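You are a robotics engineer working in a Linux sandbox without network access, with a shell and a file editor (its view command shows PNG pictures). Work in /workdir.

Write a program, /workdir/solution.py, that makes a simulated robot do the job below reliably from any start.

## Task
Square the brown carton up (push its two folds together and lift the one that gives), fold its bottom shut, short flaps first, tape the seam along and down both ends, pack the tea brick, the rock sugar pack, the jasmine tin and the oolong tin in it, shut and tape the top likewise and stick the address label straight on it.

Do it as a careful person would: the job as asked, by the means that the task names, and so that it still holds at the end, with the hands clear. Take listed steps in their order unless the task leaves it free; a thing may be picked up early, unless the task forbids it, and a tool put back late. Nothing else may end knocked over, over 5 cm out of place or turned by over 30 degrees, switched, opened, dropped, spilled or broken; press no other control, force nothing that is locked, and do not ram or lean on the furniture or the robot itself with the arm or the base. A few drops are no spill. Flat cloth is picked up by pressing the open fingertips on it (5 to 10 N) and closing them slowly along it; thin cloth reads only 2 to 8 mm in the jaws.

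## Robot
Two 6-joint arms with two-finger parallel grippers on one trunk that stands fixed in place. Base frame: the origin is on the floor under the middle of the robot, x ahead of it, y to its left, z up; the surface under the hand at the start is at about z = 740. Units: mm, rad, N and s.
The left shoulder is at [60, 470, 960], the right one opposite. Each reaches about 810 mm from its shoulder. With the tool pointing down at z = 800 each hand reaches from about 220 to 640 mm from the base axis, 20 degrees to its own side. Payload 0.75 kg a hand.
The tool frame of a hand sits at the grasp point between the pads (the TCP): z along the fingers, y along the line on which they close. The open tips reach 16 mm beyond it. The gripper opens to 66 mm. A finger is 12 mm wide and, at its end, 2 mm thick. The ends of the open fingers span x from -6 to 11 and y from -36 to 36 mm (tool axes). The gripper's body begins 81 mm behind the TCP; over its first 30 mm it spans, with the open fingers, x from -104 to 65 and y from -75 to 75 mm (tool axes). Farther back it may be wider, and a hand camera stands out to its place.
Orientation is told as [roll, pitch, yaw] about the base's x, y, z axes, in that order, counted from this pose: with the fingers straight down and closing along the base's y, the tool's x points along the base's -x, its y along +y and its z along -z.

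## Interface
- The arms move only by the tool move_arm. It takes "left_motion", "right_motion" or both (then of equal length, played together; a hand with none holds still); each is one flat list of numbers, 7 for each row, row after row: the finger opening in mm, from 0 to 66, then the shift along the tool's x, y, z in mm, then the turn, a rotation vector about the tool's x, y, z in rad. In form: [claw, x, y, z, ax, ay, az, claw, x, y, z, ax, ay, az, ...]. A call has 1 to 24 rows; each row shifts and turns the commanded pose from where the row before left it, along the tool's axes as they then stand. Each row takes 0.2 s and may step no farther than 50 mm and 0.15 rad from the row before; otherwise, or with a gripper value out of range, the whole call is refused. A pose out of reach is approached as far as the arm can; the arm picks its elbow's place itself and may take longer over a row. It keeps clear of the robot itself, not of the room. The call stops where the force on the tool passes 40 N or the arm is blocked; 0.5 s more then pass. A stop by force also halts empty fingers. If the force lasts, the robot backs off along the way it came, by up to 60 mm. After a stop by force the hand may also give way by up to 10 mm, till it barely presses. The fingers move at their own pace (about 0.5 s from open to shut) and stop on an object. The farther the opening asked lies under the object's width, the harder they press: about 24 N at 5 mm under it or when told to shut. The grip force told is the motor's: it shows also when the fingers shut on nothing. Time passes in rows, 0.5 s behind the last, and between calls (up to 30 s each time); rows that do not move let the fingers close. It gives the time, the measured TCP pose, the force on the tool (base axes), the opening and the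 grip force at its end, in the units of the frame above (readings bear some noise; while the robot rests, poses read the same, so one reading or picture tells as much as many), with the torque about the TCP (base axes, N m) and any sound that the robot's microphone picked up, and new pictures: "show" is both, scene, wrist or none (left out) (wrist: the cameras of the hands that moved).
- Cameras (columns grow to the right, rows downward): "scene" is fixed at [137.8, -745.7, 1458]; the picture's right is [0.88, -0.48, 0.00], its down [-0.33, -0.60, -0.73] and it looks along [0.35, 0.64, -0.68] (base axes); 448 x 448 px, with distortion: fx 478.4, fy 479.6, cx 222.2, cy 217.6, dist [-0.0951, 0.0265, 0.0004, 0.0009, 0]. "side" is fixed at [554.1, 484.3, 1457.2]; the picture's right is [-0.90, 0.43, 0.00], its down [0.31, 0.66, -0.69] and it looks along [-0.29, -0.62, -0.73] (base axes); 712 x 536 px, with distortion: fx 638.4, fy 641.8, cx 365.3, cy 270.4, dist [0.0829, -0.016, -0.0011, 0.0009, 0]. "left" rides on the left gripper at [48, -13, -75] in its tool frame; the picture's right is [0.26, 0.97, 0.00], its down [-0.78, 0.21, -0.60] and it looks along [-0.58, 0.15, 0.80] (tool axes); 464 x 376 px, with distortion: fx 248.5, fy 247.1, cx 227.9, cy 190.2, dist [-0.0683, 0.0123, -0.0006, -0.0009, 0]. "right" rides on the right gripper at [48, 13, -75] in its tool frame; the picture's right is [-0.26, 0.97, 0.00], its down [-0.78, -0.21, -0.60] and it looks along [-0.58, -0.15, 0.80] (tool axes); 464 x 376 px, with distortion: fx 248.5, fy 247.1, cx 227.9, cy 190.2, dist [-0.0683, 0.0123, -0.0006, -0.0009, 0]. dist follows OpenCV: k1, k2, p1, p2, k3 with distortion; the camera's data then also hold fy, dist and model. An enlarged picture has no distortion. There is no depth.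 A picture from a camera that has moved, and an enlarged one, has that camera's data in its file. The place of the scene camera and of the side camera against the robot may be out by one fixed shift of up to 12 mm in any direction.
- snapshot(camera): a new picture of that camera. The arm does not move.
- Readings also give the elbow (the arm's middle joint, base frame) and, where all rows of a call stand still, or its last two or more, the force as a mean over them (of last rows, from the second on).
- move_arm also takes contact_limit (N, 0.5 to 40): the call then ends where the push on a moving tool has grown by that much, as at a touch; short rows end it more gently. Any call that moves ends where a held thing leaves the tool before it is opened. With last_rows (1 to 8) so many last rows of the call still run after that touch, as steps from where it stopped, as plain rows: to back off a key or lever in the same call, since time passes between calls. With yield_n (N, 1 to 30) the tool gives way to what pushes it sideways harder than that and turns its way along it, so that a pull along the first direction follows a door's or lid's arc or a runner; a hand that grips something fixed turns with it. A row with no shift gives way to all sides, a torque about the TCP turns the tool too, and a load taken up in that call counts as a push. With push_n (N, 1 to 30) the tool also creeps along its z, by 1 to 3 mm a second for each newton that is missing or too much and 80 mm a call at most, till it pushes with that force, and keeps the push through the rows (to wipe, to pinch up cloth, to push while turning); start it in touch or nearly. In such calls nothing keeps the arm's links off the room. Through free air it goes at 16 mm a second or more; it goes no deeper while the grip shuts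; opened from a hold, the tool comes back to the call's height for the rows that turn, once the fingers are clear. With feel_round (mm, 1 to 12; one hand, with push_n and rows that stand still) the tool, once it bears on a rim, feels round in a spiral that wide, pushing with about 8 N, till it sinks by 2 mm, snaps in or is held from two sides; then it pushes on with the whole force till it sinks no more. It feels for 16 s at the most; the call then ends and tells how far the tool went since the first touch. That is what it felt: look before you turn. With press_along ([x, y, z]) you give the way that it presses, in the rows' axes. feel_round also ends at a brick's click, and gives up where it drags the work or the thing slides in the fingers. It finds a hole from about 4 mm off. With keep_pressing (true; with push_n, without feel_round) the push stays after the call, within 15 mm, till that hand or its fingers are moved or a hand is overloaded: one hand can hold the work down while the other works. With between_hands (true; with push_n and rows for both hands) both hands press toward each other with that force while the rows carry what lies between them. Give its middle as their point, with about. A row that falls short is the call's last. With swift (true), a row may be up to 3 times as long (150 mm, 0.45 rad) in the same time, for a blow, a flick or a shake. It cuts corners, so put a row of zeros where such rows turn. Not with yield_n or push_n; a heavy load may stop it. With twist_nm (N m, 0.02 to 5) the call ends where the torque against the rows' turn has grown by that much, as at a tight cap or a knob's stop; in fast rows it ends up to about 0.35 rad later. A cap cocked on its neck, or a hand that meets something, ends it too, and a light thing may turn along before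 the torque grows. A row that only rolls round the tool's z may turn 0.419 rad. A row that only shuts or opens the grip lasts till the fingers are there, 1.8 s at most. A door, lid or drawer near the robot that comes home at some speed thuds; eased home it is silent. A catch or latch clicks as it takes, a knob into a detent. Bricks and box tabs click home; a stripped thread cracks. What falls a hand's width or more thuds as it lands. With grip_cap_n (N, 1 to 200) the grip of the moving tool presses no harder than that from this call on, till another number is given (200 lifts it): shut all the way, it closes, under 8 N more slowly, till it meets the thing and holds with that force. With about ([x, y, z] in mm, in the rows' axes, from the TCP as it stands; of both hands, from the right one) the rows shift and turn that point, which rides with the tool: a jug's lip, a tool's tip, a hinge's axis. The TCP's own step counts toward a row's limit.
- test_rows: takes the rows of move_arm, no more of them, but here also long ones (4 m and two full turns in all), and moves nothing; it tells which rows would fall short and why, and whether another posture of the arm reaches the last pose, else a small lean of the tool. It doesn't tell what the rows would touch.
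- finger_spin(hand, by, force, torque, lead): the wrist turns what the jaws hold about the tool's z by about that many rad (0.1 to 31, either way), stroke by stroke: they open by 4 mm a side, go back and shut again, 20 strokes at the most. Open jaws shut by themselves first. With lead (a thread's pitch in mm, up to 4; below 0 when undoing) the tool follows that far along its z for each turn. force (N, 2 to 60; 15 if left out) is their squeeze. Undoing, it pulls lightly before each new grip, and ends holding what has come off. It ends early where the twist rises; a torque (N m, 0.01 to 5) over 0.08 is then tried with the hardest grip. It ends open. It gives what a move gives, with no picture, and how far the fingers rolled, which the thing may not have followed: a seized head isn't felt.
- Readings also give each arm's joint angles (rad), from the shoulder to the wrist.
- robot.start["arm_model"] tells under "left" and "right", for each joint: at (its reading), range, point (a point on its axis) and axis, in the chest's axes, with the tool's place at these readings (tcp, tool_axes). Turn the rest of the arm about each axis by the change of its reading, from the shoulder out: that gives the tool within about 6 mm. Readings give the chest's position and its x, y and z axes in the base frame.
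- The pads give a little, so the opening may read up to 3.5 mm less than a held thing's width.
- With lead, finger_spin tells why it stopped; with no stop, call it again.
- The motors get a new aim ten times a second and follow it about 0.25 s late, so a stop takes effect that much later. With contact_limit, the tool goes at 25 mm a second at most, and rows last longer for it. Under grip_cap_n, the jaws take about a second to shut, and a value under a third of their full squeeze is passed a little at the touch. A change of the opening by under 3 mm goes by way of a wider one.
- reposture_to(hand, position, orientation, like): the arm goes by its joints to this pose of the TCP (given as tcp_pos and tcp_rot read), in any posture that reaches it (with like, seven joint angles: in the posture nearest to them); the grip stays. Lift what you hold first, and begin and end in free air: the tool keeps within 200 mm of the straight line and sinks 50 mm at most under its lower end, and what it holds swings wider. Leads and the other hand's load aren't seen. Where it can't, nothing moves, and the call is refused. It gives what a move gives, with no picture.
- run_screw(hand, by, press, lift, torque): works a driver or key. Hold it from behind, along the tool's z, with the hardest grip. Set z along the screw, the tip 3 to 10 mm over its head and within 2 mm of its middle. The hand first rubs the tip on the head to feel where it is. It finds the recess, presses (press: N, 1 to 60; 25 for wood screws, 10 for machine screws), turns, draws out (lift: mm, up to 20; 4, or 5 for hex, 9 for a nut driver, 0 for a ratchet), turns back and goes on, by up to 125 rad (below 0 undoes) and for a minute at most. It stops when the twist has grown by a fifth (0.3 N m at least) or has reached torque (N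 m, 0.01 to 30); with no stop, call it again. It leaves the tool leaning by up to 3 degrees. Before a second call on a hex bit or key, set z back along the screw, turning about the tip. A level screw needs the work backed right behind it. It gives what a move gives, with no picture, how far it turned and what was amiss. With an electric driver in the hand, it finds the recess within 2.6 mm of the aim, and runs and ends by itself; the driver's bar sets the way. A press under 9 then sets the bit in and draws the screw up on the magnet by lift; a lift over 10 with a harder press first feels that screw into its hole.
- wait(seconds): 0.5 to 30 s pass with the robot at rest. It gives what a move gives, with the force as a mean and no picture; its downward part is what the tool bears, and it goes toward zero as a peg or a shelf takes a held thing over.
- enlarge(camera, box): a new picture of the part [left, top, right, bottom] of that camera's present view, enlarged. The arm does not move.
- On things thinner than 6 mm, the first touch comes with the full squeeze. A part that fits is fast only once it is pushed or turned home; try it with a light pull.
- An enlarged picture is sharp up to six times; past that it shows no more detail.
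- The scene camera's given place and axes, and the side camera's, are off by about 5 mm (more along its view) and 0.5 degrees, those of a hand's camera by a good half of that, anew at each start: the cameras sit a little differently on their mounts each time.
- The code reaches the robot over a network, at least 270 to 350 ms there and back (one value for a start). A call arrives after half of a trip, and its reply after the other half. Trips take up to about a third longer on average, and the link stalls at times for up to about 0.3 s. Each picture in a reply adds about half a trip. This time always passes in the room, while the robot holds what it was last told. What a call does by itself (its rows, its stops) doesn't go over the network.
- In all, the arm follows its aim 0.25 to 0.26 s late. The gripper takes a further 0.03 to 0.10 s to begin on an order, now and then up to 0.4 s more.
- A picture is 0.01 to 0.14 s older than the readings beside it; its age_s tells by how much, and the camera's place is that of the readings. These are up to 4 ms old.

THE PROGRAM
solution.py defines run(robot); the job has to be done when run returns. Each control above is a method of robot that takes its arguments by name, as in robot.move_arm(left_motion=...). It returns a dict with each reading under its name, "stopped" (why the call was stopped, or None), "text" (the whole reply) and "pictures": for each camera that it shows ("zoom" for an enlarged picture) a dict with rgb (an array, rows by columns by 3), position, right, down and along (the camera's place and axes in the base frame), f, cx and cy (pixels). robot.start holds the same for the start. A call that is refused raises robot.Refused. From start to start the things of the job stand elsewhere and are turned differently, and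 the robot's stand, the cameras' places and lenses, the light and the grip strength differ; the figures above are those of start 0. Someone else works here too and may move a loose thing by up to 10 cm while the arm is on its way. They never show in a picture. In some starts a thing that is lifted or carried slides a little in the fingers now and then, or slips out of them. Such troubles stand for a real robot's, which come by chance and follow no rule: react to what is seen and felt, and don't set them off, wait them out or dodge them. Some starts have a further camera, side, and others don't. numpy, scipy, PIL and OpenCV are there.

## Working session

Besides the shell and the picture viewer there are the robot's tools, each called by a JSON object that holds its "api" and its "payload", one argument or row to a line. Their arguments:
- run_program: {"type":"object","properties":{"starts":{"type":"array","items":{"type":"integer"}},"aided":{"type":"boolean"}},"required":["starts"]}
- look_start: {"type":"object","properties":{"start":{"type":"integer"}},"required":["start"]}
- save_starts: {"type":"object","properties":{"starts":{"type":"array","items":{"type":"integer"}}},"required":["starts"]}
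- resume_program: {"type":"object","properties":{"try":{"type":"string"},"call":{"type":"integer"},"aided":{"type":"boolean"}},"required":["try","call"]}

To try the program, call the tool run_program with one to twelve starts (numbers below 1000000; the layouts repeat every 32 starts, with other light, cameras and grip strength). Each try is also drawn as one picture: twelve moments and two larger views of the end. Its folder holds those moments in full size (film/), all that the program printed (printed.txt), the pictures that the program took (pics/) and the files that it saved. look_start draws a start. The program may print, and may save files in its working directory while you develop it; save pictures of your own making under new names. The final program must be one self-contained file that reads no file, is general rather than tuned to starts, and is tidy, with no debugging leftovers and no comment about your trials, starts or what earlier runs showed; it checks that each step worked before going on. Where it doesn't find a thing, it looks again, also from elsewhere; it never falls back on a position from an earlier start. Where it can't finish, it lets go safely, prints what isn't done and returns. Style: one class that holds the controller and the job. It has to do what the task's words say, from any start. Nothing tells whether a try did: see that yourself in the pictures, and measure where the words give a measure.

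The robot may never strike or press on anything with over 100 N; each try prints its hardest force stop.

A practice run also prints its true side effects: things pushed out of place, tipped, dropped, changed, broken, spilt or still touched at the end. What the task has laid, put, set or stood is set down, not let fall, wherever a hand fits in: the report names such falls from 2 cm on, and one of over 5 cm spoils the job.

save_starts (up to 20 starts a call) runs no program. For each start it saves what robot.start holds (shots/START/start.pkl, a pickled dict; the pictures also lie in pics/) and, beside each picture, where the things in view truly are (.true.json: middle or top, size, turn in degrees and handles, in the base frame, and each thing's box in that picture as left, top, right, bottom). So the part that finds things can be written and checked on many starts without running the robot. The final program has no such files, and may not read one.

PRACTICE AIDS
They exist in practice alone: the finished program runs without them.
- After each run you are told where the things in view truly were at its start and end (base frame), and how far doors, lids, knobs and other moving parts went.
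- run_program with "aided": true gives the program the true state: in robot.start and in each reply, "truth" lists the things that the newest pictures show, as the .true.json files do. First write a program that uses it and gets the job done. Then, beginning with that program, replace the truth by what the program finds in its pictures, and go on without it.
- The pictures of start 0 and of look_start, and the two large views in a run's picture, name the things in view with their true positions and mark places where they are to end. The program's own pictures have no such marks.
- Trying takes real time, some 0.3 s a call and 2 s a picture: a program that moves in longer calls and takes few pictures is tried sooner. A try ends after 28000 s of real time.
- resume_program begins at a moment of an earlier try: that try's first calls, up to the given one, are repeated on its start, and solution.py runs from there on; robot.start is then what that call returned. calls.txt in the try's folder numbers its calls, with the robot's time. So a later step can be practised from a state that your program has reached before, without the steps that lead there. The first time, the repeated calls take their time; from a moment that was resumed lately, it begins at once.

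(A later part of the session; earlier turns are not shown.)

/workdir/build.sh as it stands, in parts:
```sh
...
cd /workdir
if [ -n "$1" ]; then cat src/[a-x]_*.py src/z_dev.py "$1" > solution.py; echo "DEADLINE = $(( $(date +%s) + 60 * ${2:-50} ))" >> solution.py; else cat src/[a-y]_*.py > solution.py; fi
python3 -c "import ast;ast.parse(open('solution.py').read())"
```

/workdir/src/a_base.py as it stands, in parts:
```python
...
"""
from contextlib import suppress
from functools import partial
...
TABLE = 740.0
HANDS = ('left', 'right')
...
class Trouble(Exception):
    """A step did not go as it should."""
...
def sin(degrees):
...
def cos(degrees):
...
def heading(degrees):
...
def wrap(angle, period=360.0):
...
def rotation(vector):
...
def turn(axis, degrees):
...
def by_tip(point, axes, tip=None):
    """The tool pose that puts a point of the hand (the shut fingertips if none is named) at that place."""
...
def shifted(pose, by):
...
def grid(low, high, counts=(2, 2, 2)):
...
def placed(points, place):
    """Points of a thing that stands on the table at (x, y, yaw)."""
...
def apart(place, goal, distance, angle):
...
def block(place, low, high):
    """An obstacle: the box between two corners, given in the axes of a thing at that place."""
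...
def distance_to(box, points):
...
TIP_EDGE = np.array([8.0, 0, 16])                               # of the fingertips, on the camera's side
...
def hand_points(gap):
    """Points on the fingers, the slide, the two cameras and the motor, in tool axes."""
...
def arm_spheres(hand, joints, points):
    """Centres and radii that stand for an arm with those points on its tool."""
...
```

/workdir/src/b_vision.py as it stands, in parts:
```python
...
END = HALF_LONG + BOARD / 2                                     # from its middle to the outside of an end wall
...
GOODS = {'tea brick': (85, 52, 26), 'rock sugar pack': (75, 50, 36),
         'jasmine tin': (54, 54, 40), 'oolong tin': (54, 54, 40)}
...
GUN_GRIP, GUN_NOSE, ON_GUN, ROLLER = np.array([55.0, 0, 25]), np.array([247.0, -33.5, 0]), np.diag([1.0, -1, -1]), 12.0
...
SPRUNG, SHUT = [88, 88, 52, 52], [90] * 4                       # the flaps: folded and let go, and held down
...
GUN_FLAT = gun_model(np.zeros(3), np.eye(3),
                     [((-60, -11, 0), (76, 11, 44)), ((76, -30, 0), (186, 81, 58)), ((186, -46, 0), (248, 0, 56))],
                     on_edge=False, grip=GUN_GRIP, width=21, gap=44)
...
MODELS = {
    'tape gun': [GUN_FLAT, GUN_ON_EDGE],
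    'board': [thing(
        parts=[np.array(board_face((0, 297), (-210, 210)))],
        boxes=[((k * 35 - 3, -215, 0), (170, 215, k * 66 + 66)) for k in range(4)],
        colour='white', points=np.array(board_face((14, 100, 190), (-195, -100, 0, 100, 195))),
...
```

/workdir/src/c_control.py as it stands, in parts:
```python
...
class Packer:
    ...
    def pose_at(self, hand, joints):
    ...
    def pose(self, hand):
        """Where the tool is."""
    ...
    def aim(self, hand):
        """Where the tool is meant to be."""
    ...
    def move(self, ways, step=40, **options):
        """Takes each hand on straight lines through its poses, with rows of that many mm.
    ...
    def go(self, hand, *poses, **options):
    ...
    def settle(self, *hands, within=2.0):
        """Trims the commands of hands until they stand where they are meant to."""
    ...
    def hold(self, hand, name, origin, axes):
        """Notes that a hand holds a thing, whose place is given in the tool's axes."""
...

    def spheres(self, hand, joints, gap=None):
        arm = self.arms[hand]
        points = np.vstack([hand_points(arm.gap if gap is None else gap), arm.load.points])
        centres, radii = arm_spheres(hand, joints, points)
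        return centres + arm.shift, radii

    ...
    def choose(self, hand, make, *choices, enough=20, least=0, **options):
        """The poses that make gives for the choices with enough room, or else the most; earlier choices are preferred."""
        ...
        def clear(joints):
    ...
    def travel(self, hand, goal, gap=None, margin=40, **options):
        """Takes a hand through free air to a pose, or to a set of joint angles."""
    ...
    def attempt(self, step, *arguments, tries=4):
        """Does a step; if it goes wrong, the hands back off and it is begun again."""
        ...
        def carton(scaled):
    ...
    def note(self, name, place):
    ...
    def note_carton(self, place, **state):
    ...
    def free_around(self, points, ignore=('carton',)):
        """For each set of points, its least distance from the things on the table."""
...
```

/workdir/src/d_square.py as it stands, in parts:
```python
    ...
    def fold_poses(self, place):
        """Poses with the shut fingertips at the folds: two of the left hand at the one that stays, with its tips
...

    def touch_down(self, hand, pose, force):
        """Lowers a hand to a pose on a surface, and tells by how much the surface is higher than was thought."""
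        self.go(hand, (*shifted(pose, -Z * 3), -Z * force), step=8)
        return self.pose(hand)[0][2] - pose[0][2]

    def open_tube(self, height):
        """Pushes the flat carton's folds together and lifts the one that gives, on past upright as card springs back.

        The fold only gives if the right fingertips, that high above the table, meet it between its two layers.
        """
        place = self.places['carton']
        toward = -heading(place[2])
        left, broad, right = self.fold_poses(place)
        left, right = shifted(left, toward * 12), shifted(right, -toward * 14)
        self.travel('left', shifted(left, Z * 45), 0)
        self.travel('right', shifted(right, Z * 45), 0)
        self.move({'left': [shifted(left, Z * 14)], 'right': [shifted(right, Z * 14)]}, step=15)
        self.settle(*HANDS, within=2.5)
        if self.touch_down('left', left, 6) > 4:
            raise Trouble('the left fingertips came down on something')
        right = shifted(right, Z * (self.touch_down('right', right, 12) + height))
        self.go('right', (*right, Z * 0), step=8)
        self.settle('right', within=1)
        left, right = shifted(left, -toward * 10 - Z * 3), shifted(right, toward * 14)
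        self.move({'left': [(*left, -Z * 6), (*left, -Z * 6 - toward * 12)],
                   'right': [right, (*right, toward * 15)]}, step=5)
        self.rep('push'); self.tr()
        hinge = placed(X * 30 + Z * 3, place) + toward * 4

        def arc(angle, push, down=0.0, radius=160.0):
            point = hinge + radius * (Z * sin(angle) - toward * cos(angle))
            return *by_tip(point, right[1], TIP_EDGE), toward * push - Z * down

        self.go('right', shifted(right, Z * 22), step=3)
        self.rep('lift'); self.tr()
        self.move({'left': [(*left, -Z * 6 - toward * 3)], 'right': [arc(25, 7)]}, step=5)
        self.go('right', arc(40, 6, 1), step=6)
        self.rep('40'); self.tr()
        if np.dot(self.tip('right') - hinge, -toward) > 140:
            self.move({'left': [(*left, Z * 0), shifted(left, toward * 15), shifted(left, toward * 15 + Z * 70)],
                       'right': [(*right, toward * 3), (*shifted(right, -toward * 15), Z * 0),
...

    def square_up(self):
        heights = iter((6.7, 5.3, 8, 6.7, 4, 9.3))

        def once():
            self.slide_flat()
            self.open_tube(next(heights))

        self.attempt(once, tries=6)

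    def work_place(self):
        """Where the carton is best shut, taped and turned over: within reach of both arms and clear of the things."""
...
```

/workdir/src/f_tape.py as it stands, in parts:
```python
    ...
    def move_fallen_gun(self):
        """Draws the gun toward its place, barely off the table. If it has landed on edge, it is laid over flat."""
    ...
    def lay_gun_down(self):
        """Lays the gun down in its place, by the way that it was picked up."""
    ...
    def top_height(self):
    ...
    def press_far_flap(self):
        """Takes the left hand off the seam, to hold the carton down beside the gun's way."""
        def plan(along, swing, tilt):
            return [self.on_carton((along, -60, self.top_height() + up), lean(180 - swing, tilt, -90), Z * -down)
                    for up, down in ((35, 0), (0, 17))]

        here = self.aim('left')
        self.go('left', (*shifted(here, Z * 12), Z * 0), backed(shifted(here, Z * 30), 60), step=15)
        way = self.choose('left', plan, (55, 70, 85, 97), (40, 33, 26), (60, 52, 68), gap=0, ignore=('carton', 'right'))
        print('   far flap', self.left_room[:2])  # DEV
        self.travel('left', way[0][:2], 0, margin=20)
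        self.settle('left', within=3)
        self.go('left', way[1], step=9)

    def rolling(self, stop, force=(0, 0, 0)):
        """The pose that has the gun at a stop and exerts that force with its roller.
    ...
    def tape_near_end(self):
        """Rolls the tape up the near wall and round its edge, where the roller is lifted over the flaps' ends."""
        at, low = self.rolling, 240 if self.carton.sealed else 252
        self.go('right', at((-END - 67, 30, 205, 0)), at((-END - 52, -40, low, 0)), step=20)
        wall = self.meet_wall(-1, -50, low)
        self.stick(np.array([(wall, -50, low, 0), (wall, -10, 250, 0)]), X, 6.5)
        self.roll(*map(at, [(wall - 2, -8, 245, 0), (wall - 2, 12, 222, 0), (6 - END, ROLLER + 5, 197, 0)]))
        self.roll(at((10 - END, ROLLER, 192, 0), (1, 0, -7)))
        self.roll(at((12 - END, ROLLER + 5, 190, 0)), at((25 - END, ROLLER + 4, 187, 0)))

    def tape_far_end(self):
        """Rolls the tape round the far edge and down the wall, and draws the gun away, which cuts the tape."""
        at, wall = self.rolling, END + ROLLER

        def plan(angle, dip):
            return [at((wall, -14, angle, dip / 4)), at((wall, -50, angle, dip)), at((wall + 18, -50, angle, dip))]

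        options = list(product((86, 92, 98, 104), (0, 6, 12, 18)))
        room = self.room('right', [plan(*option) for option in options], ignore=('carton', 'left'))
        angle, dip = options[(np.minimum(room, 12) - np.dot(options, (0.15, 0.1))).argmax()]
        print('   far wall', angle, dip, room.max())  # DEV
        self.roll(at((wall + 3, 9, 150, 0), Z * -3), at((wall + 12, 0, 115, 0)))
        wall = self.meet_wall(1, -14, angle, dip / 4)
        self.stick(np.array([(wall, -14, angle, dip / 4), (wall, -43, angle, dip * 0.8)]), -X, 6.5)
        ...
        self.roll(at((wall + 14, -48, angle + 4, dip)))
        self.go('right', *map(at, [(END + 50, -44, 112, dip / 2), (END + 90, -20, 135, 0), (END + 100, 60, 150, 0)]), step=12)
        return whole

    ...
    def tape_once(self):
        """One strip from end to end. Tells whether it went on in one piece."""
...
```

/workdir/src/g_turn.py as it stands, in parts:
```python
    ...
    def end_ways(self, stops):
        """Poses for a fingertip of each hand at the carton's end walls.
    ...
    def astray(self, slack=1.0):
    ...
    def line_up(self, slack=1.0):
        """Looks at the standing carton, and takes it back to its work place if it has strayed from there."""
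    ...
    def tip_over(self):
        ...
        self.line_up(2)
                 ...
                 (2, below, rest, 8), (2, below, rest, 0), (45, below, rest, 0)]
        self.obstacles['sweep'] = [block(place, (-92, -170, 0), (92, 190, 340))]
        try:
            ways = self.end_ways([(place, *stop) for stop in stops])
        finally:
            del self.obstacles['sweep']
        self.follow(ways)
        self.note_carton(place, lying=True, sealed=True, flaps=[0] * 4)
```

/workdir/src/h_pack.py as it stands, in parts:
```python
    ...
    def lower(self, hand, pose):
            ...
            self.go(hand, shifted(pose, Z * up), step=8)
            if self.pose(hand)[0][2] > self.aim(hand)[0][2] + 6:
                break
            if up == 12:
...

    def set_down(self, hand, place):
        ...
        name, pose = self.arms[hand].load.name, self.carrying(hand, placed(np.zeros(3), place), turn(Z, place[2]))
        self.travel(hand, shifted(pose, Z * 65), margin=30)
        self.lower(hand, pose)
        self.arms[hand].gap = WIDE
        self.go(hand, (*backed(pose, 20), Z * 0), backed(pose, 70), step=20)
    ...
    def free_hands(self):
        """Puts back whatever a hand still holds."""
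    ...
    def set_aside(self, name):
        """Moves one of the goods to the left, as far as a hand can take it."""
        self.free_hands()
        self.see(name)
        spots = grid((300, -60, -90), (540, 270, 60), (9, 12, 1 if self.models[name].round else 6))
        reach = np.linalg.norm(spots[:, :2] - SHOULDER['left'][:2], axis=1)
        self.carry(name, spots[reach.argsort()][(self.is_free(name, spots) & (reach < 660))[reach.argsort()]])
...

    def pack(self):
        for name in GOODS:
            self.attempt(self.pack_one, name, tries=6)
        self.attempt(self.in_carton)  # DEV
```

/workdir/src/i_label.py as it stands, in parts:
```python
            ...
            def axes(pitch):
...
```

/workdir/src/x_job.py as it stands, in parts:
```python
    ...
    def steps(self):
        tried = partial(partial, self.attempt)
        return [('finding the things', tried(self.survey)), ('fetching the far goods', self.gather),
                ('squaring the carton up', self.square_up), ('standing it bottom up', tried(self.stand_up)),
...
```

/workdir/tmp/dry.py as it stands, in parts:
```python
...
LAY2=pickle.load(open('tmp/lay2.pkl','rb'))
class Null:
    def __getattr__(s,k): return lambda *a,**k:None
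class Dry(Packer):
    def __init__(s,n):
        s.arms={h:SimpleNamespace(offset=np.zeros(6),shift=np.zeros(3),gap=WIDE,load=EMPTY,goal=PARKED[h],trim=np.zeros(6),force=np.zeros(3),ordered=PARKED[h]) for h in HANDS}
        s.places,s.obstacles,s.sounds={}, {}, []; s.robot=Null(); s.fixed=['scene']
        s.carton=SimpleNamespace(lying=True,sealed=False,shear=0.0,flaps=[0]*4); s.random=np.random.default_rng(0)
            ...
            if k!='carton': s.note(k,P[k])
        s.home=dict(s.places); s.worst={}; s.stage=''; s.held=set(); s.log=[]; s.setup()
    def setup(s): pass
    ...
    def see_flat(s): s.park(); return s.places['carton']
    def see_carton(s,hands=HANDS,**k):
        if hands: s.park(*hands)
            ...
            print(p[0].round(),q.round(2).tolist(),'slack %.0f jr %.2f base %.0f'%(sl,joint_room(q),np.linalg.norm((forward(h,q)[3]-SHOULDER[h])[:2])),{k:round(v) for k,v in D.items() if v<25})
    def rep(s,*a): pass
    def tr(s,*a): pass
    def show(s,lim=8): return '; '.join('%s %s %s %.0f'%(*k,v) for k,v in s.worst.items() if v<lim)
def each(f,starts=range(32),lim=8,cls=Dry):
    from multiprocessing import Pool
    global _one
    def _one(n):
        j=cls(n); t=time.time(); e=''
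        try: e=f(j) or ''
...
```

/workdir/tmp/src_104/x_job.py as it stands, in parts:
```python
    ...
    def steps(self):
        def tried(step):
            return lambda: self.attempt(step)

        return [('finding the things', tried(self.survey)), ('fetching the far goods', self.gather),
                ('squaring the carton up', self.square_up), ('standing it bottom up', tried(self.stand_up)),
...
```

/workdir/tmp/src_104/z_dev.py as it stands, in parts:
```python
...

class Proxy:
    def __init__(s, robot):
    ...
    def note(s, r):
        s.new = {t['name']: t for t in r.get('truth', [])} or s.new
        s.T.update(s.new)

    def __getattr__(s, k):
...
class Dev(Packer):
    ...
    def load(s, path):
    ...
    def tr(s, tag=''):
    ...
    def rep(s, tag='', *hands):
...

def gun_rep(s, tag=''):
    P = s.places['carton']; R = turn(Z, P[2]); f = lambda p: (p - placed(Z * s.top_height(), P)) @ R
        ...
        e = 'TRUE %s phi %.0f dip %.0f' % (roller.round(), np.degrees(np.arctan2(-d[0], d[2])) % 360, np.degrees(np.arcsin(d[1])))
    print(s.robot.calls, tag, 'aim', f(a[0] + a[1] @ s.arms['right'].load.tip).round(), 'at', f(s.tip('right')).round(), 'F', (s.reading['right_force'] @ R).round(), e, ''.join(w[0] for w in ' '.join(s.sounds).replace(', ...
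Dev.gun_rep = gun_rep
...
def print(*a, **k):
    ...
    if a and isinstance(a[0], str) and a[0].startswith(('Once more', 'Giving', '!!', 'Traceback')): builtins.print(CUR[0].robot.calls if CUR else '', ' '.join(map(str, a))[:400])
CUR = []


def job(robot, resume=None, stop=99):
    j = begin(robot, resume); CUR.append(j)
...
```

```bash
cd /workdir; python3 - <<'EOF'
def sub(path, old, new, count=1):
    s = open(path).read()
    assert s.count(old) >= 1, (path, old[:60])
    open(path, 'w').write(s.replace(old, new) if count == 0 else s.replace(old, new, count))
x = 'src/x_job.py'
sub(x, "        tried = partial(partial, self.attempt)\n", "        def tried(step):\n            return partial(self.attempt, step)\n\n")
h = 'src/h_pack.py'
sub(h, "        self.free_hands()\n        self.line_up()\n", "        self.free_hands()\n        if self.astray():\n            self.line_up()\n")
sub(h, "    def pack(self):\n", "    def pack(self):\n        self.attempt(self.line_up)\n")
sub(h, "        self.travel(hand, shifted(pose, Z * 65), margin=30)\n", "        self.travel(hand, shifted(pose, Z * 65), margin=30)\n        self.settle(hand, within=3)\n")
sub(h, "self.aim(hand)[0][2] + 6:", "self.aim(hand)[0][2] + 8:")
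d = 'src/d_square.py'
s = open(d).read()
a, b = s.index("    def touch_down"), s.index("    def square_up")
s = s[:a] + '''    def touch_down(self, hand, pose, force):
        """Lowers a hand to a pose on the table, and tells by how much the table is higher than was thought."""
        self.go(hand, (*shifted(pose, -Z * 3), -Z * force), step=8)
        higher = self.pose(hand)[0][2] - pose[0][2]
        print('   touch', hand, round(higher, 1), self.true_flat() - self.places['carton'])  # DEV
        if higher > 4:
            raise Trouble(f'the {hand} fingertips came down on something')
        return higher

    def check_fold(self, lag):
        """The right fingertips must have the fold against them, neither holding them back nor letting them run on."""
        if np.linalg.norm(self.pose('right')[0] - self.aim('right')[0]) > lag:
            away = heading(self.places['carton'][2]) * 15
            self.move({hand: [(*self.pose(hand), Z * 0), shifted(self.pose(hand), away * side + Z * 8),
                              shifted(self.pose(hand), away * side * 2 + Z * 70)]
                       for hand, side in (('left', -1), ('right', 1))}, step=10)
            raise Trouble('the fold did not come up')

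    def open_tube(self, height):
        """Pushes the flat carton's folds together and lifts the one that gives, on past upright as card springs back.

        The fold only gives if the right fingertips, that high above the table, meet it between its two layers.
        """
        place = self.places['carton']
        toward = -heading(place[2])
        left, broad, right = self.fold_poses(place)
        left, right = shifted(left, toward * 12), shifted(right, -toward * 14)
        self.travel('left', shifted(left, Z * 45), 0)
        self.travel('right', shifted(right, Z * 45), 0)
        self.move({'left': [shifted(left, Z * 14)], 'right': [shifted(right, Z * 14)]}, step=15)
        self.settle(*HANDS, within=2.5)
        self.touch_down('left', left, 6)
        right = shifted(right, Z * (self.touch_down('right', right, 12) + height))
        self.go('right', (*right, Z * 0), step=8)
        self.settle('right', within=1)
        left, right = shifted(left, -toward * 10 - Z * 3), shifted(right, toward * 14)
        self.move({'left': [(*left, -Z * 6), (*left, -Z * 6 - toward * 12)],
                   'right': [right, (*right, toward * 15)]}, step=5)
        self.rep('push'); self.tr()  # DEV
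        hinge = placed(X * 30 + Z * 3, place) + toward * 4

        def arc(angle, push, down=0.0, radius=160.0):
            point = hinge + radius * (Z * sin(angle) - toward * cos(angle))
            return *by_tip(point, right[1], TIP_EDGE), toward * push - Z * down

        self.go('right', shifted(right, Z * 22), step=3)
        self.rep('lift'); self.tr()  # DEV
        self.check_fold(20)
        self.move({'left': [(*left, -Z * 6 - toward * 3)], 'right': [arc(25, 7)]}, step=5)
        self.go('right', arc(40, 6, 1), step=6)
        self.rep('40'); self.tr()  # DEV
        self.check_fold(17)
        left = shifted(broad, toward * 8 - Z * 3)
        self.move({'left': [left], 'right': [arc(50, 6, 3)]}, step=16)
        self.go('right', arc(60, 6, 6), arc(72, 6, 11), arc(84, 5, 18), step=8)
        self.rep('84'); self.tr()  # DEV
        self.check_fold(16)
        self.move({'left': [(*shifted(left, toward * 8 + Z * 12), Z * 0), shifted(left, toward * 35 + Z * 60),
                            shifted(left, toward * 110 + Z * 150), shifted(left, toward * 170 + Z * 200)],
                   'right': [arc(87, 4, 19), arc(93, 2, 18), arc(99, 0, 15), arc(105, 0, 12)]}, step=25)
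        self.go('right', arc(115, 0, 9), arc(125, 0, 7), arc(134, 0, 7), step=8)
        self.robot.wait(seconds=10)
        self.rep('137'); self.tr()  # DEV
        self.go('right', arc(125, 0, 4), arc(110, 0, 3), arc(98, 0, 2), arc(90, 0, 0, 166), step=6)
        self.go('right', arc(84, 0, 0, 180), arc(78, 0, 0, 215), step=10)
        self.note_carton(np.r_[placed(X * -80, place)[:2], place[2] + 180], lying=True, shear=5, flaps=[0] * 4)

''' + s[b:]
open(d, 'w').write(s)

z = 'src/z_dev.py'
sub(z, '''        s.T.update(s.new)
''', '''        for k, t in s.new.items():
            o = s.T.get(k)
            if o and 'centre' in t and 'centre' in o and k in WATCH:
                d = np.array(t['centre']) - o['centre']
                if np.linalg.norm(d[:2]) > 25 and abs(d[2]) < 4 and t['centre'][2] < 850 and CUR and not any(a.load.name for a in CUR[0].arms.values()):
                    print('   JUMP', s.calls, k, d, round(t['yaw'] - o['yaw']))
        s.T.update(s.new)
''')
sub(z, "class Proxy:", "TRUE = {'tape gun': 'red tape gun', 'label': 'address label', **{g: g for g in GOODS}}\nWATCH = set(TRUE.values()) | {'brown carton'}\nCUR = []\n\n\nclass Proxy:")
sub(z, "CUR = []\n\n\ndef job", '''

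def spotted(s, name, views, found):
    t = s.robot.T.get(TRUE.get(name)); out = []
    for place, agreeing, model in found:
        e = ''
        if place is not None and t:
            ref = np.array(t['handles'][0] if name == 'tape gun' else t['centre'])
            e = 'err %s yaw %.0f tilt %.0f' % ((place[:2] - ref[:2]).round(), wrap(place[2] - t['yaw'], 90 if name == 'label' else 180), t['tilt'])
        out.append('%s %.2f %s' % (None if place is None else place.round(), agreeing, e))
    print(s.robot.calls, 'spot', name, len(views), ' | '.join(out))
Dev.spotted = spotted


def true_flat(s):
    c = s.robot.T.get('brown carton')
    return np.r_[(np.array(c['centre']) + heading(c['yaw']) * 80)[:2], c['yaw']] if c else np.zeros(3)
Dev.true_flat = true_flat


def job''')
sub(z, "def gun_rep(s, tag=''):", "def gun_rep(s, first=0, tag=''):")
sub(z, "' '.join(s.sounds).replace", "' '.join(s.sounds[first:]).replace")
EOF
sed -n 1,12p tmp/d1.py; ls tmp/d*.py; head -50 tmp/d9.py
```

```text
from dry import *
def f(j):
    j.slide_flat(); a=j.places['carton']; j.open_tube(7); g=j.work_place(); j.stand_up(g); r=j.left_room[0]; j.see_carton(); j.fold_short_flaps(); j.fold_long_flaps(); return '%s %s %.0f'%(a.round(),g.round(),r)
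each(f,lim=6)
tmp/d1.py
tmp/d10.py
tmp/d11.py
tmp/d2.py
tmp/d3.py
tmp/d4.py
tmp/d5.py
tmp/d6.py
tmp/d7.py
tmp/d8.py
tmp/d9.py
tmp/dry.py
from dry import *
def f(j):
    for g in GOODS: del j.obstacles[g]
    j.carton.sealed=True
    j.note_carton(j.work_place()+(3,-5,0),lying=False,sealed=True,flaps=[90]*4)
    try: j.label_ways()
    except Trouble: pass
    return '%s %s %.0f %s'%(j.places['carton'].round(),j.places['label'].round(),*j.left_room)
each(f)
```

```bash
cd /workdir; python3 - <<'EOF'
s=open('tmp/dry.py').read()
s=s.replace("s.places,s.obstacles,s.sounds={}, {}, [];","s.places,s.obstacles,s.sounds,s.homes,s.fallen,s.lane={}, {}, [], {}, set(), 4.0; s.models={k:m[0] for k,m in MODELS.items()};")
s=s.replace("s.home=dict(s.places);","s.homes=dict(s.places);")
s=s.replace("    def see_carton(s,hands=HANDS,**k):","    def see_carton(s,hands=HANDS,states=()):")
s=s.replace("    def rep(s,*a): pass","""    def rep(s,*a): pass
    def gun_rep(s,*a): pass
    def true_place(s,*a): return ''
    def true_flat(s): return np.zeros(3)
    def see(s,n): return s.places[n]
    def see_again(s,n,v): return np.zeros(3)
    def snap(s,*a): return []
    def reposture(s,h): s.arms[h].ordered=s.arms[h].goal""")
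s=s.replace("class Null:","import core; core.print=lambda *a,**k: LOGS.append(' '.join(map(str,a)))\nLOGS=[]\nclass Null:\n    calls=0")
s=s.replace("j=cls(n); t=time.time(); e=''","LOGS.clear(); j=cls(n); t=time.time(); e=''")
open('tmp/dry.py','w').write(s)
EOF
cat > tmp/d10.py <<'EOF'
from dry import *
class D(Dry):
    def opening(s,h): return s.models['tape gun'].width
    def see_gun_in_hand(s): s.hold('right','tape gun',*by_tip(np.zeros(3),rotation(np.radians([0,SEAT,0]))@ON_GUN,GUN_GRIP)); s.held={'tape gun'}
    def roll(s,*p): s.go('right',*p,step=8); return True
    def meet_wall(s,side,up,angle,dip=0.0):
        s.roll(s.rolling((side*(END+ROLLER+14),up,angle,dip))); s.roll(s.rolling((side*(END+ROLLER),up,angle,dip))); return side*(END+ROLLER)
    def play(s,tracks,**o):
        if 'right' in tracks and s.arms['right'].load.name and sys._getframe(3).f_code.co_name=='roll':
            c,r=s.spheres('right',np.array(tracks['right'])); s.low=min(getattr(s,'low',99),(c[...,2]-r).min()-TABLE)
        super().play(tracks,**o)
SEAT=float(sys.argv[1]); sealed=int(sys.argv[2])
def f(j):
    for g in GOODS:
        if j.places[g][1]<40 or sealed: j.obstacles.pop(g)
    j.carton.sealed=bool(sealed); j.homes['carton']=j.work_place(); j.note_carton(j.homes['carton']+OFF,lying=False,flaps=SPRUNG)
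    j.tape_once(); j.lay_gun_down()
    return '%s %s ret %.0f %s low %.0f'%(j.places['carton'],' '.join(l.strip() for l in LOGS).replace('np.float64',''),*j.left_room[:2],j.low)
OFF=np.array(eval(sys.argv[3])) if len(sys.argv)>3 else np.zeros(3)
each(f,starts=range(0,32,int(sys.argv[4]) if len(sys.argv)>4 else 1),cls=D,lim=5)
EOF
export OMP_NUM_THREADS=1; time python3 tmp/d10.py 0 0 | sed 's/\([0-9]\.[0-9]\)[0-9]*/\1/g' | cut -c1-260
```

```text
0 [ 380. -170.  110.] far flap ((26.0), [55, 40, 60]) far wall 92 6 70.9 ret 51 [0, (500, -600)] low 40 | grip_gun r tape gun -11
1 [ 400. -170.  110.] far flap ((37.6), [55, 33, 60]) far wall 86 0 70.8 ret 34 [0, (500, -600)] low 40 | grip_gun r tape gun -11; roll  arms 3
2 [ 410. -170.  110.] far flap ((23.0), [55, 33, 60]) far wall 86 0 69.6 ret 12 [6, (500, -600)] low 40 | grip_gun r tape gun -10; roll  arms 0
3 [ 410. -170.  110.] far flap ((23.0), [55, 33, 60]) far wall 86 0 69.6 ret 34 [0, (500, -600)] low 40 | grip_gun r tape gun -11; roll  arms 0
4 [ 400. -170.  110.] far flap ((37.6), [55, 33, 60]) far wall 86 0 70.8 ret 36 [0, (500, -600)] low 40 | grip_gun r tape gun -11; roll  arms 3
5 [ 400. -170.  110.] far flap ((37.6), [55, 33, 60]) far wall 86 0 70.8 ret 23 [0, (500, -600)] low 40 | grip_gun r tape gun -11; roll  arms 3
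6 [ 400. -170.  110.] far flap ((37.6), [55, 33, 60]) far wall 86 0 70.8 ret 51 [0, (500, -600)] low 40 | grip_gun r tape gun -11; roll  arms 3
7 [ 400. -170.  110.] far flap ((37.6), [55, 33, 60]) far wall 86 0 70.8 ret 51 [0, (500, -600)] low 40 | grip_gun r tape gun -11; roll  arms 3
8 [ 400. -170.  110.] far flap ((37.6), [55, 33, 60]) far wall 86 0 70.8 ret 37 [0, (500, -600)] low 40 | grip_gun r tape gun -11; roll  arms 3
9 [ 400. -170.  110.] far flap ((37.6), [55, 33, 60]) far wall 86 0 70.8 ret 48 [0, (500, -600)] low 40 | grip_gun r tape gun -11; roll  arms 3
10 [ 400. -170.  110.] far flap ((37.6), [55, 33, 60]) far wall 86 0 70.8 ret 25 [0, (500, -600)] low 40 | grip_gun r tape gun -11; roll  arms 3
11 [ 400. -170.  110.] far flap ((37.6), [55, 33, 60]) far wall 86 0 70.8 ret 22 [0, (500, -600)] low 40 | grip_gun r tape gun -11; roll  arms 3
12 [ 400. -170.  110.] far flap ((37.6), [55, 33, 60]) far wall 86 0 70.8 ret 51 [0, (500, -600)] low 40 | grip_gun r tape gun -11; roll  arms 3
13 [ 400. -170.  110.] far flap ((37.6), [55, 33, 60]) far wall 86 0 70.8 ret 47 [0, (500, -600)] low 40 | grip_gun r tape gun -11; roll  arms 3
14 [ 400. -170.  110.] far flap ((37.6), [55, 33, 60]) far wall 86 0 70.8 ret 51 [0, (500, -600)] low 40 | grip_gun r tape gun -11; roll  arms 3
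15 [ 400. -170.  110.] far flap ((37.6), [55, 33, 60]) far wall 86 0 70.8 ret 48 [0, (500, -600)] low 40 | grip_gun r tape gun -11; roll  arms 3
16 [ 400. -170.  110.] far flap ((37.6), [55, 33, 60]) far wall 86 0 70.8 ret 15 [3, (500, -600)] low 40 | grip_gun r tape gun -10; roll  arms 3
17 [ 410. -170.  110.] far flap ((23.0), [55, 33, 60]) far wall 86 0 69.6 ret 51 [0, (500, -600)] low 40 | grip_gun r tape gun -11; roll  arms 0
18 [ 400. -170.  110.] far flap ((37.6), [55, 33, 60]) far wall 86 0 70.8 ret 13 [9, (500, -600)] low 40 | grip_gun r tape gun -9; roll  arms 3
19 [ 400. -170.  110.] far flap ((37.6), [55, 33, 60]) far wall 86 0 70.8 ret 34 [0, (500, -600)] low 40 | grip_gun r tape gun -11; roll  arms 3
20 [ 400. -170.  110.] far flap ((37.6), [55, 33, 60]) far wall 86 0 70.8 ret 15 [6, (500, -600)] low 40 | grip_gun r tape gun -10; roll  arms 3
21 [ 400. -170.  110.] far flap ((37.6), [55, 33, 60]) far wall 86 0 70.8 ret 8 [9, (500, -600)] low 40 | grip_gun r tape gun -9; roll  arms 3
22 [ 400. -170.  110.] far flap ((37.6), [55, 33, 60]) far wall 86 0 70.8 ret 14 [9, (500, -600)] low 40 | grip_gun r tape gun -9; roll  arms 3
23 [ 400. -170.  110.] far flap ((37.6), [55, 33, 60]) far wall 86 0 70.8 ret 51 [0, (500, -600)] low 40 | grip_gun r tape gun -11; roll  arms 3
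24 [ 400. -170.  110.] far flap ((37.6), [55, 33, 60]) far wall 86 0 70.8 ret 49 [0, (500, -600)] low 40 | grip_gun r tape gun -11; roll  arms 3
25 [ 410. -170.  110.] far flap ((23.0), [55, 33, 60]) far wall 86 0 69.6 ret 35 [0, (500, -600)] low 40 | grip_gun r tape gun -11; roll  arms 0
26 [ 390. -180.  110.] far flap ((38.5), [55, 33, 60]) far wall 86 0 74.1 ret 51 [0, (500, -600)] low 40 | grip_gun r tape gun -11
27 [ 400. -170.  110.] far flap ((37.6), [55, 33, 60]) far wall 86 0 70.8 ret 48 [0, (500, -600)] low 40 | grip_gun r tape gun -11; roll  arms 3
28 [ 400. -170.  110.] far flap ((37.6), [55, 33, 60]) far wall 86 0 70.8 ret 51 [0, (500, -600)] low 40 | grip_gun r tape gun -11; roll  arms 3
29 [ 400. -170.  110.] far flap ((37.6), [55, 33, 60]) far wall 86 0 70.8 ret 51 [0, (500, -600)] low 40 | grip_gun r tape gun -11; roll  arms 3
30 [ 400. -170.  110.] far flap ((37.6), [55, 33, 60]) far wall 86 0 70.8 ret 14 [0, (500, -600)] low 40 | grip_gun r tape gun -11; roll  arms 3
31 [ 400. -170.  110.] far flap ((37.6), [55, 33, 60]) far wall 86 0 70.8 ret 11 [15, (500, -600)] low 40 | grip_gun r tape gun -9; roll  arms 3
real	0m15.987s
user	0m26.040s
sys	0m2.223s
```

```bash
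cd /workdir; cat > tmp/d12.py <<'EOF'
import sys; sys.argv=[0,'0',sys.argv[1]]
src=open('tmp/d10.py').read().split("def f(j)")[0]; exec(src)
class E(D):
    def play(s,tracks,**o):
        if 'right' in tracks and s.arms['right'].load.name and getattr(s,'on',0):
            c,r=s.spheres('left',s.arms['left'].goal); P=s.places['carton']
            for q in tracks['right']:
                p,R=s.pose_at('right',q); L=s.arms['right'].load; o_,A=p+R@L.origin,R@L.axes
                D_=np.array([distance_to((o_+A@((np.array(lo)+hi)/2),A,(np.array(hi)-lo)/2),c)-r for lo,hi in GUN_FLAT.boxes])
                c2,r2=arm_spheres('right',q,hand_points(22)); d2=(cdist(c,c2)-r[:,None]-r2).min()
                k=np.unravel_index(D_.argmin(),D_.shape)
                s.rec.append((D_.min(),d2,((p+R@L.tip-placed(Z*s.top_height(),P))@turn(Z,P[2])).round(),k[0],((c[k[1]]-placed(Z*s.top_height(),P))@turn(Z,P[2])).round()))
        super().play(tracks,**o)
    def press_flaps(s): super().press_flaps(); s.on=1; s.rec=[]
for off in ((0,0,0),(15,10,6),(-15,-15,-6),(10,-15,6)):
    j=E(7); LOGS.clear()
    for g in GOODS: j.obstacles.pop(g)
    j.carton.sealed=bool(sealed); j.homes['carton']=j.work_place(); j.note_carton(j.homes['carton']+off,lying=False,flaps=SPRUNG); j.tape_once()
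    print(off,LOGS); print('  gun',min(j.rec,key=lambda r:r[0])); print('  hand',min(j.rec,key=lambda r:r[1])[1:3])
EOF
export OMP_NUM_THREADS=1; (python3 tmp/d12.py 0; python3 tmp/d12.py 1)| sed 's/\([0-9]\.[0-9]\)[0-9]*/\1/g; s/np.float64//g; s/np.int64//g; s/array//g' | cut -c1-200;  python3 tmp/d10.py 0 1 "(0,0,0)" 4 | sed 's/\([0-9]\.[0-9]\)[0-9]*/\1/g' | cut -c1-260
```

```text
(0, 0, 0) ['   far flap ((37.6), [55, 33, 60])', '   far wall 86 0 70.8']
  gun ((-5.0), (59.0), ([183.,   4., -33.]), (0), ([419., -55., 153.]))
  hand ((48.3), ([203.,   4., -20.]))
(15, 10, 6) ['   far flap ((38.9), [55, 40, 60])', '   far wall 92 6 73.8']
  gun ((23.9), (78.4), ([178.,   4., -36.]), (0), ([413., -89., 154.]))
  hand ((70.4), ([204.,   4., -12.]))
(-15, -15, -6) ['   far flap ((27.9), [55, 26, 60])', '   far wall 86 0 60.7']
  gun ((-25.1), (37.2), ([178.,   4., -36.]), (0), ([424., -21., 147.]))
  hand ((30.6), ([203.,   4., -20.]))
(10, -15, 6) ['   far flap ((51.3), [55, 33, 60])', '   far wall 92 6 72.1']
  gun ((20.0), (97.3), ([125.,   4.,   8.]), (1), ([141., -45.,  65.]))
  hand ((72.1), ([204.,   4., -12.]))
(0, 0, 0) ['   far flap ((19.6), [55, 26, 60])', '   far wall 92 18 27.8']
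  gun ((-1.9), (48.4), ([189.,   5., -29.]), (0), ([430., -52., 183.]))
  hand ((47.6), ([205.,   4.,  -3.]))
(15, 10, 6) ['   far flap ((21.7), [55, 33, 60])', '   far wall 104 18 13.1']
  gun ((2.8), (106.0), ([125.,   4., -43.]), (1), ([156., -55.,  75.]))
  hand ((73.3), ([189.,   5., -29.]))
(-15, -15, -6) ['   far flap ((21.3), [85, 26, 60])', '   far wall 92 18 34.3']
  gun ((-13.9), (49.4), ([183.,   5., -33.]), (0), ([399., -58., 166.]))
  hand ((43.5), ([204.,   4., -12.]))
(10, -15, 6) ['   far flap ((24.1), [55, 26, 60])', '   far wall 104 18 8.1']
  gun ((-5.6), (89.9), ([125.,   4., -37.]), (1), ([154., -42.,  75.]))
  hand ((63.3), ([205.,   4.,  -3.]))
0 [ 390. -205.  110.] far flap ((26.7), [55, 26, 60]) far wall 104 6 17.8 ret 51 [0, (500, -600)] low -19 | grip_gun r tape gun -11
4 [ 400. -205.  110.] far flap ((19.6), [55, 26, 60]) far wall 92 18 27.8 ret 36 [0, (500, -600)] low -19 | grip_gun r tape gun -11
8 [ 400. -205.  110.] far flap ((19.6), [55, 26, 60]) far wall 92 18 27.8 ret 37 [0, (500, -600)] low -19 | grip_gun r tape gun -11
12 [ 400. -205.  110.] far flap ((19.6), [55, 26, 60]) far wall 92 18 27.8 ret 51 [0, (500, -600)] low -19 | grip_gun r tape gun -11
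16 [ 400. -205.  110.] far flap ((19.6), [55, 26, 60]) far wall 92 18 27.8 ret 15 [3, (500, -600)] low -19 | grip_gun r tape gun -10
20 [ 400. -205.  110.] far flap ((19.6), [55, 26, 60]) far wall 92 18 27.8 ret 15 [6, (500, -600)] low -19 | grip_gun r tape gun -10
24 [ 400. -205.  110.] far flap ((19.6), [55, 26, 60]) far wall 92 18 27.8 ret 49 [0, (500, -600)] low -19 | grip_gun r tape gun -11
28 [ 400. -205.  110.] far flap ((19.6), [55, 26, 60]) far wall 92 18 27.8 ret 51 [0, (500, -600)] low -19 | grip_gun r tape gun -11
```

```bash
cd /workdir; python3 - <<'EOF'
def sub(path, old, new, count=1):
    s = open(path).read()
    assert s.count(old) >= 1, (path, old[:60])
    open(path, 'w').write(s.replace(old, new) if count == 0 else s.replace(old, new, count))
f = 'src/f_tape.py'
sub(f, "(wall, -10, 250, 0)]", "(wall, -10, 254, 0)]")
sub(f, "(wall - 2, -8, 245, 0)", "(wall - 3, -8, 248, 0)")
sub(f, '''        self.go('right', *map(at, [(END + 50, -44, 112, dip / 2), (END + 90, -20, 135, 0), (END + 100, 60, 150, 0)]), step=12)
''', '''        away = (END + 42, -42, 130, dip / 2), (END + 85, -15, 148, 0), (END + 100, 60, 158, 0)
        self.go('right', *map(at, away), step=12)
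''')
sub(f, '''        way = self.choose('left', plan, (55, 70, 85, 97), (40, 33, 26), (60, 52, 68), gap=0, ignore=('carton', 'right'))
''', '''        with self.keeping_out((60, -36, 0), (320, 40, self.top_height() + 130)):
            way = self.choose('left', plan, (55, 70, 85, 97), (40, 33, 26), (60, 52, 68), enough=14, gap=0,
                              ignore=('carton', 'right'))
''')
sub('src/g_turn.py', '''        self.obstacles['sweep'] = [block(place, (-92, -170, 0), (92, 190, 340))]
        try:
            ways = self.end_ways([(place, *stop) for stop in stops])
        finally:
            del self.obstacles['sweep']
''', '''        with self.keeping_out((-92, -170, 0), (92, 190, 340)):
            ways = self.end_ways([(place, *stop) for stop in stops])
''')
sub('src/c_control.py', '''    def spheres(self, hand''', '''    @contextmanager
    def keeping_out(self, low, high):
        """Plans made meanwhile keep out of the box between two corners, given in the carton's axes."""
        self.obstacles['sweep'] = [block(self.places['carton'], low, high)]
        try:
            yield
        finally:
            del self.obstacles['sweep']

    def spheres(self, hand''')
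sub('src/a_base.py', "from contextlib import suppress", "from contextlib import contextmanager, suppress")
EOF
export OMP_NUM_THREADS=1; (python3 tmp/d12.py 0; python3 tmp/d12.py 1)| sed 's/\([0-9]\.[0-9]\)[0-9]*/\1/g; s/np.float64//g; s/np.int64//g; s/array//g' | cut -c1-200 | grep -v hand
cat > tmp/d13.py <<'EOF'
from dry import *
class D(Dry):
    def opening(s,h): return s.models['tape gun'].width
rng=np.random.default_rng(1)
def f(j):
    n=j.n; rng=np.random.default_rng(n); out=[]
    j.homes['carton']=j.work_place(); j.note_carton(j.homes['carton'],lying=False,flaps=SPRUNG)
    edge=n%2
    while 1:
        j.models['tape gun']=MODELS['tape gun'][edge]; p=np.array([rng.uniform(300,560),rng.uniform(-720,-330),rng.uniform(-180,180)])
        pts=np.vstack([placed(grid(*b,(3,3,2)),p) for b in j.models['tape gun'].boxes])
        if j.free_around(pts,('tape gun',))>5 and pts[:,0].min()>j.edge-20: break
    j.note('tape gun',p); j.fallen.add('tape gun')
    for k in range(6):
        m=j.models['tape gun']; p=j.places['tape gun']
        if not m.on_edge and not apart(p,j.homes['tape gun'],35,25): return ' '.join(out)
        try: j.move_fallen_gun()
        except Trouble as t: return ' '.join(out)+' !! %s %s %s %.0f'%(t,p.round(),m.on_edge,j.left_room[0])
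        r,c=j.left_room[:2]; out.append('%s%s>%.0f sh%.1f ov%d'%('E' if m.on_edge else 'F',p.round(),r,c[0],c[2]))
        if m.on_edge and c[0]==1:
            j.models['tape gun']=GUN_FLAT; q=j.places['tape gun']; j.note('tape gun',np.r_[placed(Y*-61,q)[:2],q[2]-21])
    return '!! many '+' '.join(out)
class D2(D):
    def __init__(s,n): super().__init__(n); s.n=n
each(f,cls=D2,lim=-50)
EOF
time python3 tmp/d13.py | cut -c1-220
```

```text
(0, 0, 0) ['   far flap ((19.1), [70, 40, 60])', '   far wall 86 0 70.8']
  gun ((10.8), (76.7), ([136.,   4.,  -2.]), (0), ([419., -66., 143.]))
(15, 10, 6) ['   far flap ((19.2), [55, 40, 60])', '   far wall 92 6 73.8']
  gun ((22.3), (98.5), ([139.,   5., -50.]), (1), ([142., -56.,  65.]))
(-15, -15, -6) ['   far flap ((14.2), [97, 40, 60])', '   far wall 86 0 60.7']
  gun ((2.0), (72.7), ([135.,   4.,  -3.]), (0), ([433., -44., 137.]))
(10, -15, 6) ['   far flap ((13.4), [55, 40, 60])', '   far wall 92 6 72.1']
  gun ((22.3), (97.3), ([139.,   5., -50.]), (1), ([142., -56.,  65.]))
(0, 0, 0) ['   far flap ((18.0), [97, 40, 60])', '   far wall 92 18 27.8']
  gun ((-0.9), (91.1), ([138.,   6., -49.]), (1), ([184., -56.,  65.]))
(15, 10, 6) ['   far flap ((16.1), [70, 40, 60])', '   far wall 104 18 13.1']
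  gun ((-2.9), (98.3), ([140.,   5., -48.]), (1), ([157., -56.,  65.]))
(-15, -15, -6) ['   far flap ((9.0), [97, 33, 60])', '   far wall 92 18 34.3']
  gun ((-8.3), (77.6), ([138.,   6., -50.]), (1), ([183., -45.,  65.]))
(10, -15, 6) ['   far flap ((16.6), [85, 40, 60])', '   far wall 104 18 8.1']
  gun ((-5.2), (92.1), ([139.,   4., -48.]), (1), ([172., -56.,  65.]))
0 F[ 466. -615. -165.]>9 sh1.0 ov0 | 
1 E[ 433. -349. -128.]>26 sh1.0 ov64 | 
2 F[ 349. -698.  -81.]>8 sh1.0 ov0 | 
3 E[ 451. -683.  -24.]>26 sh1.0 ov64 F[ 360. -500.  -35.]>8 sh1.0 ov0 | 
4 F[ 545. -521.  171.]>9 sh1.0 ov0 | 
5 E[ 509. -405.    6.]>26 sh1.0 ov64 F[ 360. -500.  -35.]>8 sh1.0 ov0 | 
6 F[ 440. -586.  -47.]>8 sh1.0 ov0 | 
7 E[ 422. -602.  -80.]>26 sh1.0 ov64 F[ 360. -500.  -35.]>8 sh1.0 ov0 | 
8 F[ 425. -626.  -87.]>8 sh1.0 ov0 | 
9 !! many E[ 502. -441.  150.]>23 sh0.6 ov64 E[ 413. -577.   82.]>76 sh0.6 ov64 E[ 373. -585.   55.]>76 sh0.6 ov64 E[ 361. -581.   45.]>76 sh0.6 ov64 E[ 357. -578.   40.]>76 sh0.6 ov64 E[ 356. -577.   39.]>76 sh0.6 ov64 
10 F[ 549. -639.  118.]>9 sh1.0 ov0 | 
11 E[ 333. -525.   37.]>22 sh1.0 ov64 | 
12 F[ 347. -584.  -97.]>8 sh1.0 ov0 | 
13 !! many E[ 556. -608.  113.]>76 sh0.6 ov64 E[ 472. -555.   70.]>76 sh0.6 ov64 E[ 443. -513.   52.]>76 sh0.6 ov64 E[ 434. -494.   45.]>75 sh0.6 ov64 E[ 430. -486.   43.]>73 sh0.6 ov64 E[ 429. -483.   41.]>72 sh0.6 ov64
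14 F[ 516. -579.   73.]>9 sh1.0 ov0 | 
15 E[ 480. -402.  -56.]>12 sh1.0 ov64 | 
16 F[ 527. -387. -164.]>9 sh0.6 ov0 F[ 464. -432. -426.]>8 sh1.0 ov0 | 
17 !! many E[ 520. -657.   21.]>53 sh0.6 ov64 E[ 436. -604.   27.]>76 sh0.6 ov64 E[ 403. -583.   29.]>76 sh0.6 ov64 E[ 390. -575.   30.]>76 sh0.6 ov64 E[ 385. -571.   31.]>76 sh0.6 ov64 E[ 383. -570.   31.]>76 sh0.6 ov64
18 F[ 404. -440.  -79.]>8 sh1.0 ov0 | 
19 E[ 409. -359.  -81.]>18 sh1.0 ov64 | 
20 F[ 417. -470.  -83.]>8 sh1.0 ov0 | 
21 E[ 503. -484.   76.]>15 sh1.0 ov64 | 
22 F[ 470. -541.  176.]>9 sh0.6 ov0 F[ 426. -476.  -77.]>8 sh1.0 ov0 | 
23 E[ 480. -470. -134.]>75 sh0.6 ov64 E[ 314. -451. -395.]>7 sh1.0 ov52 | 
24  | 
25 E[ 396. -719. -110.]>13 sh0.6 ov64 E[ 320. -535. -387.]>8 sh1.0 ov64 | 
26 F[ 346. -522.  -57.]>8 sh1.0 ov0 | 
27 E[ 481. -598. -136.]>76 sh0.6 ov64 E[ 325. -490. -401.]>9 sh1.0 ov64 | 
28 F[ 308. -700.  -61.]>8 sh1.0 ov0 | 
29 !! many E[ 313. -523.    7.]>35 sh0.6 ov64 E[ 329. -533.   26.]>76 sh0.6 ov64 E[ 339. -535.   33.]>76 sh0.6 ov64 E[ 343. -536.   36.]>76 sh0.6 ov64 E[ 345. -536.   37.]>76 sh0.6 ov64 E[ 346. -536.   38.]>76 sh0.6 ov64
30 F[ 385. -677.  -36.]>8 sh1.0 ov0 | 
31 E[ 535. -694.   62.]>76 sh0.6 ov64 E[ 430. -505.   39.]>31 sh0.6 ov64 E[ 393. -425.   29.]>26 sh1.0 ov64 F[ 360. -500.  -35.]>8 sh1.0 ov0 | 
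real	0m12.345s
user	0m21.012s
sys	0m2.133s
```

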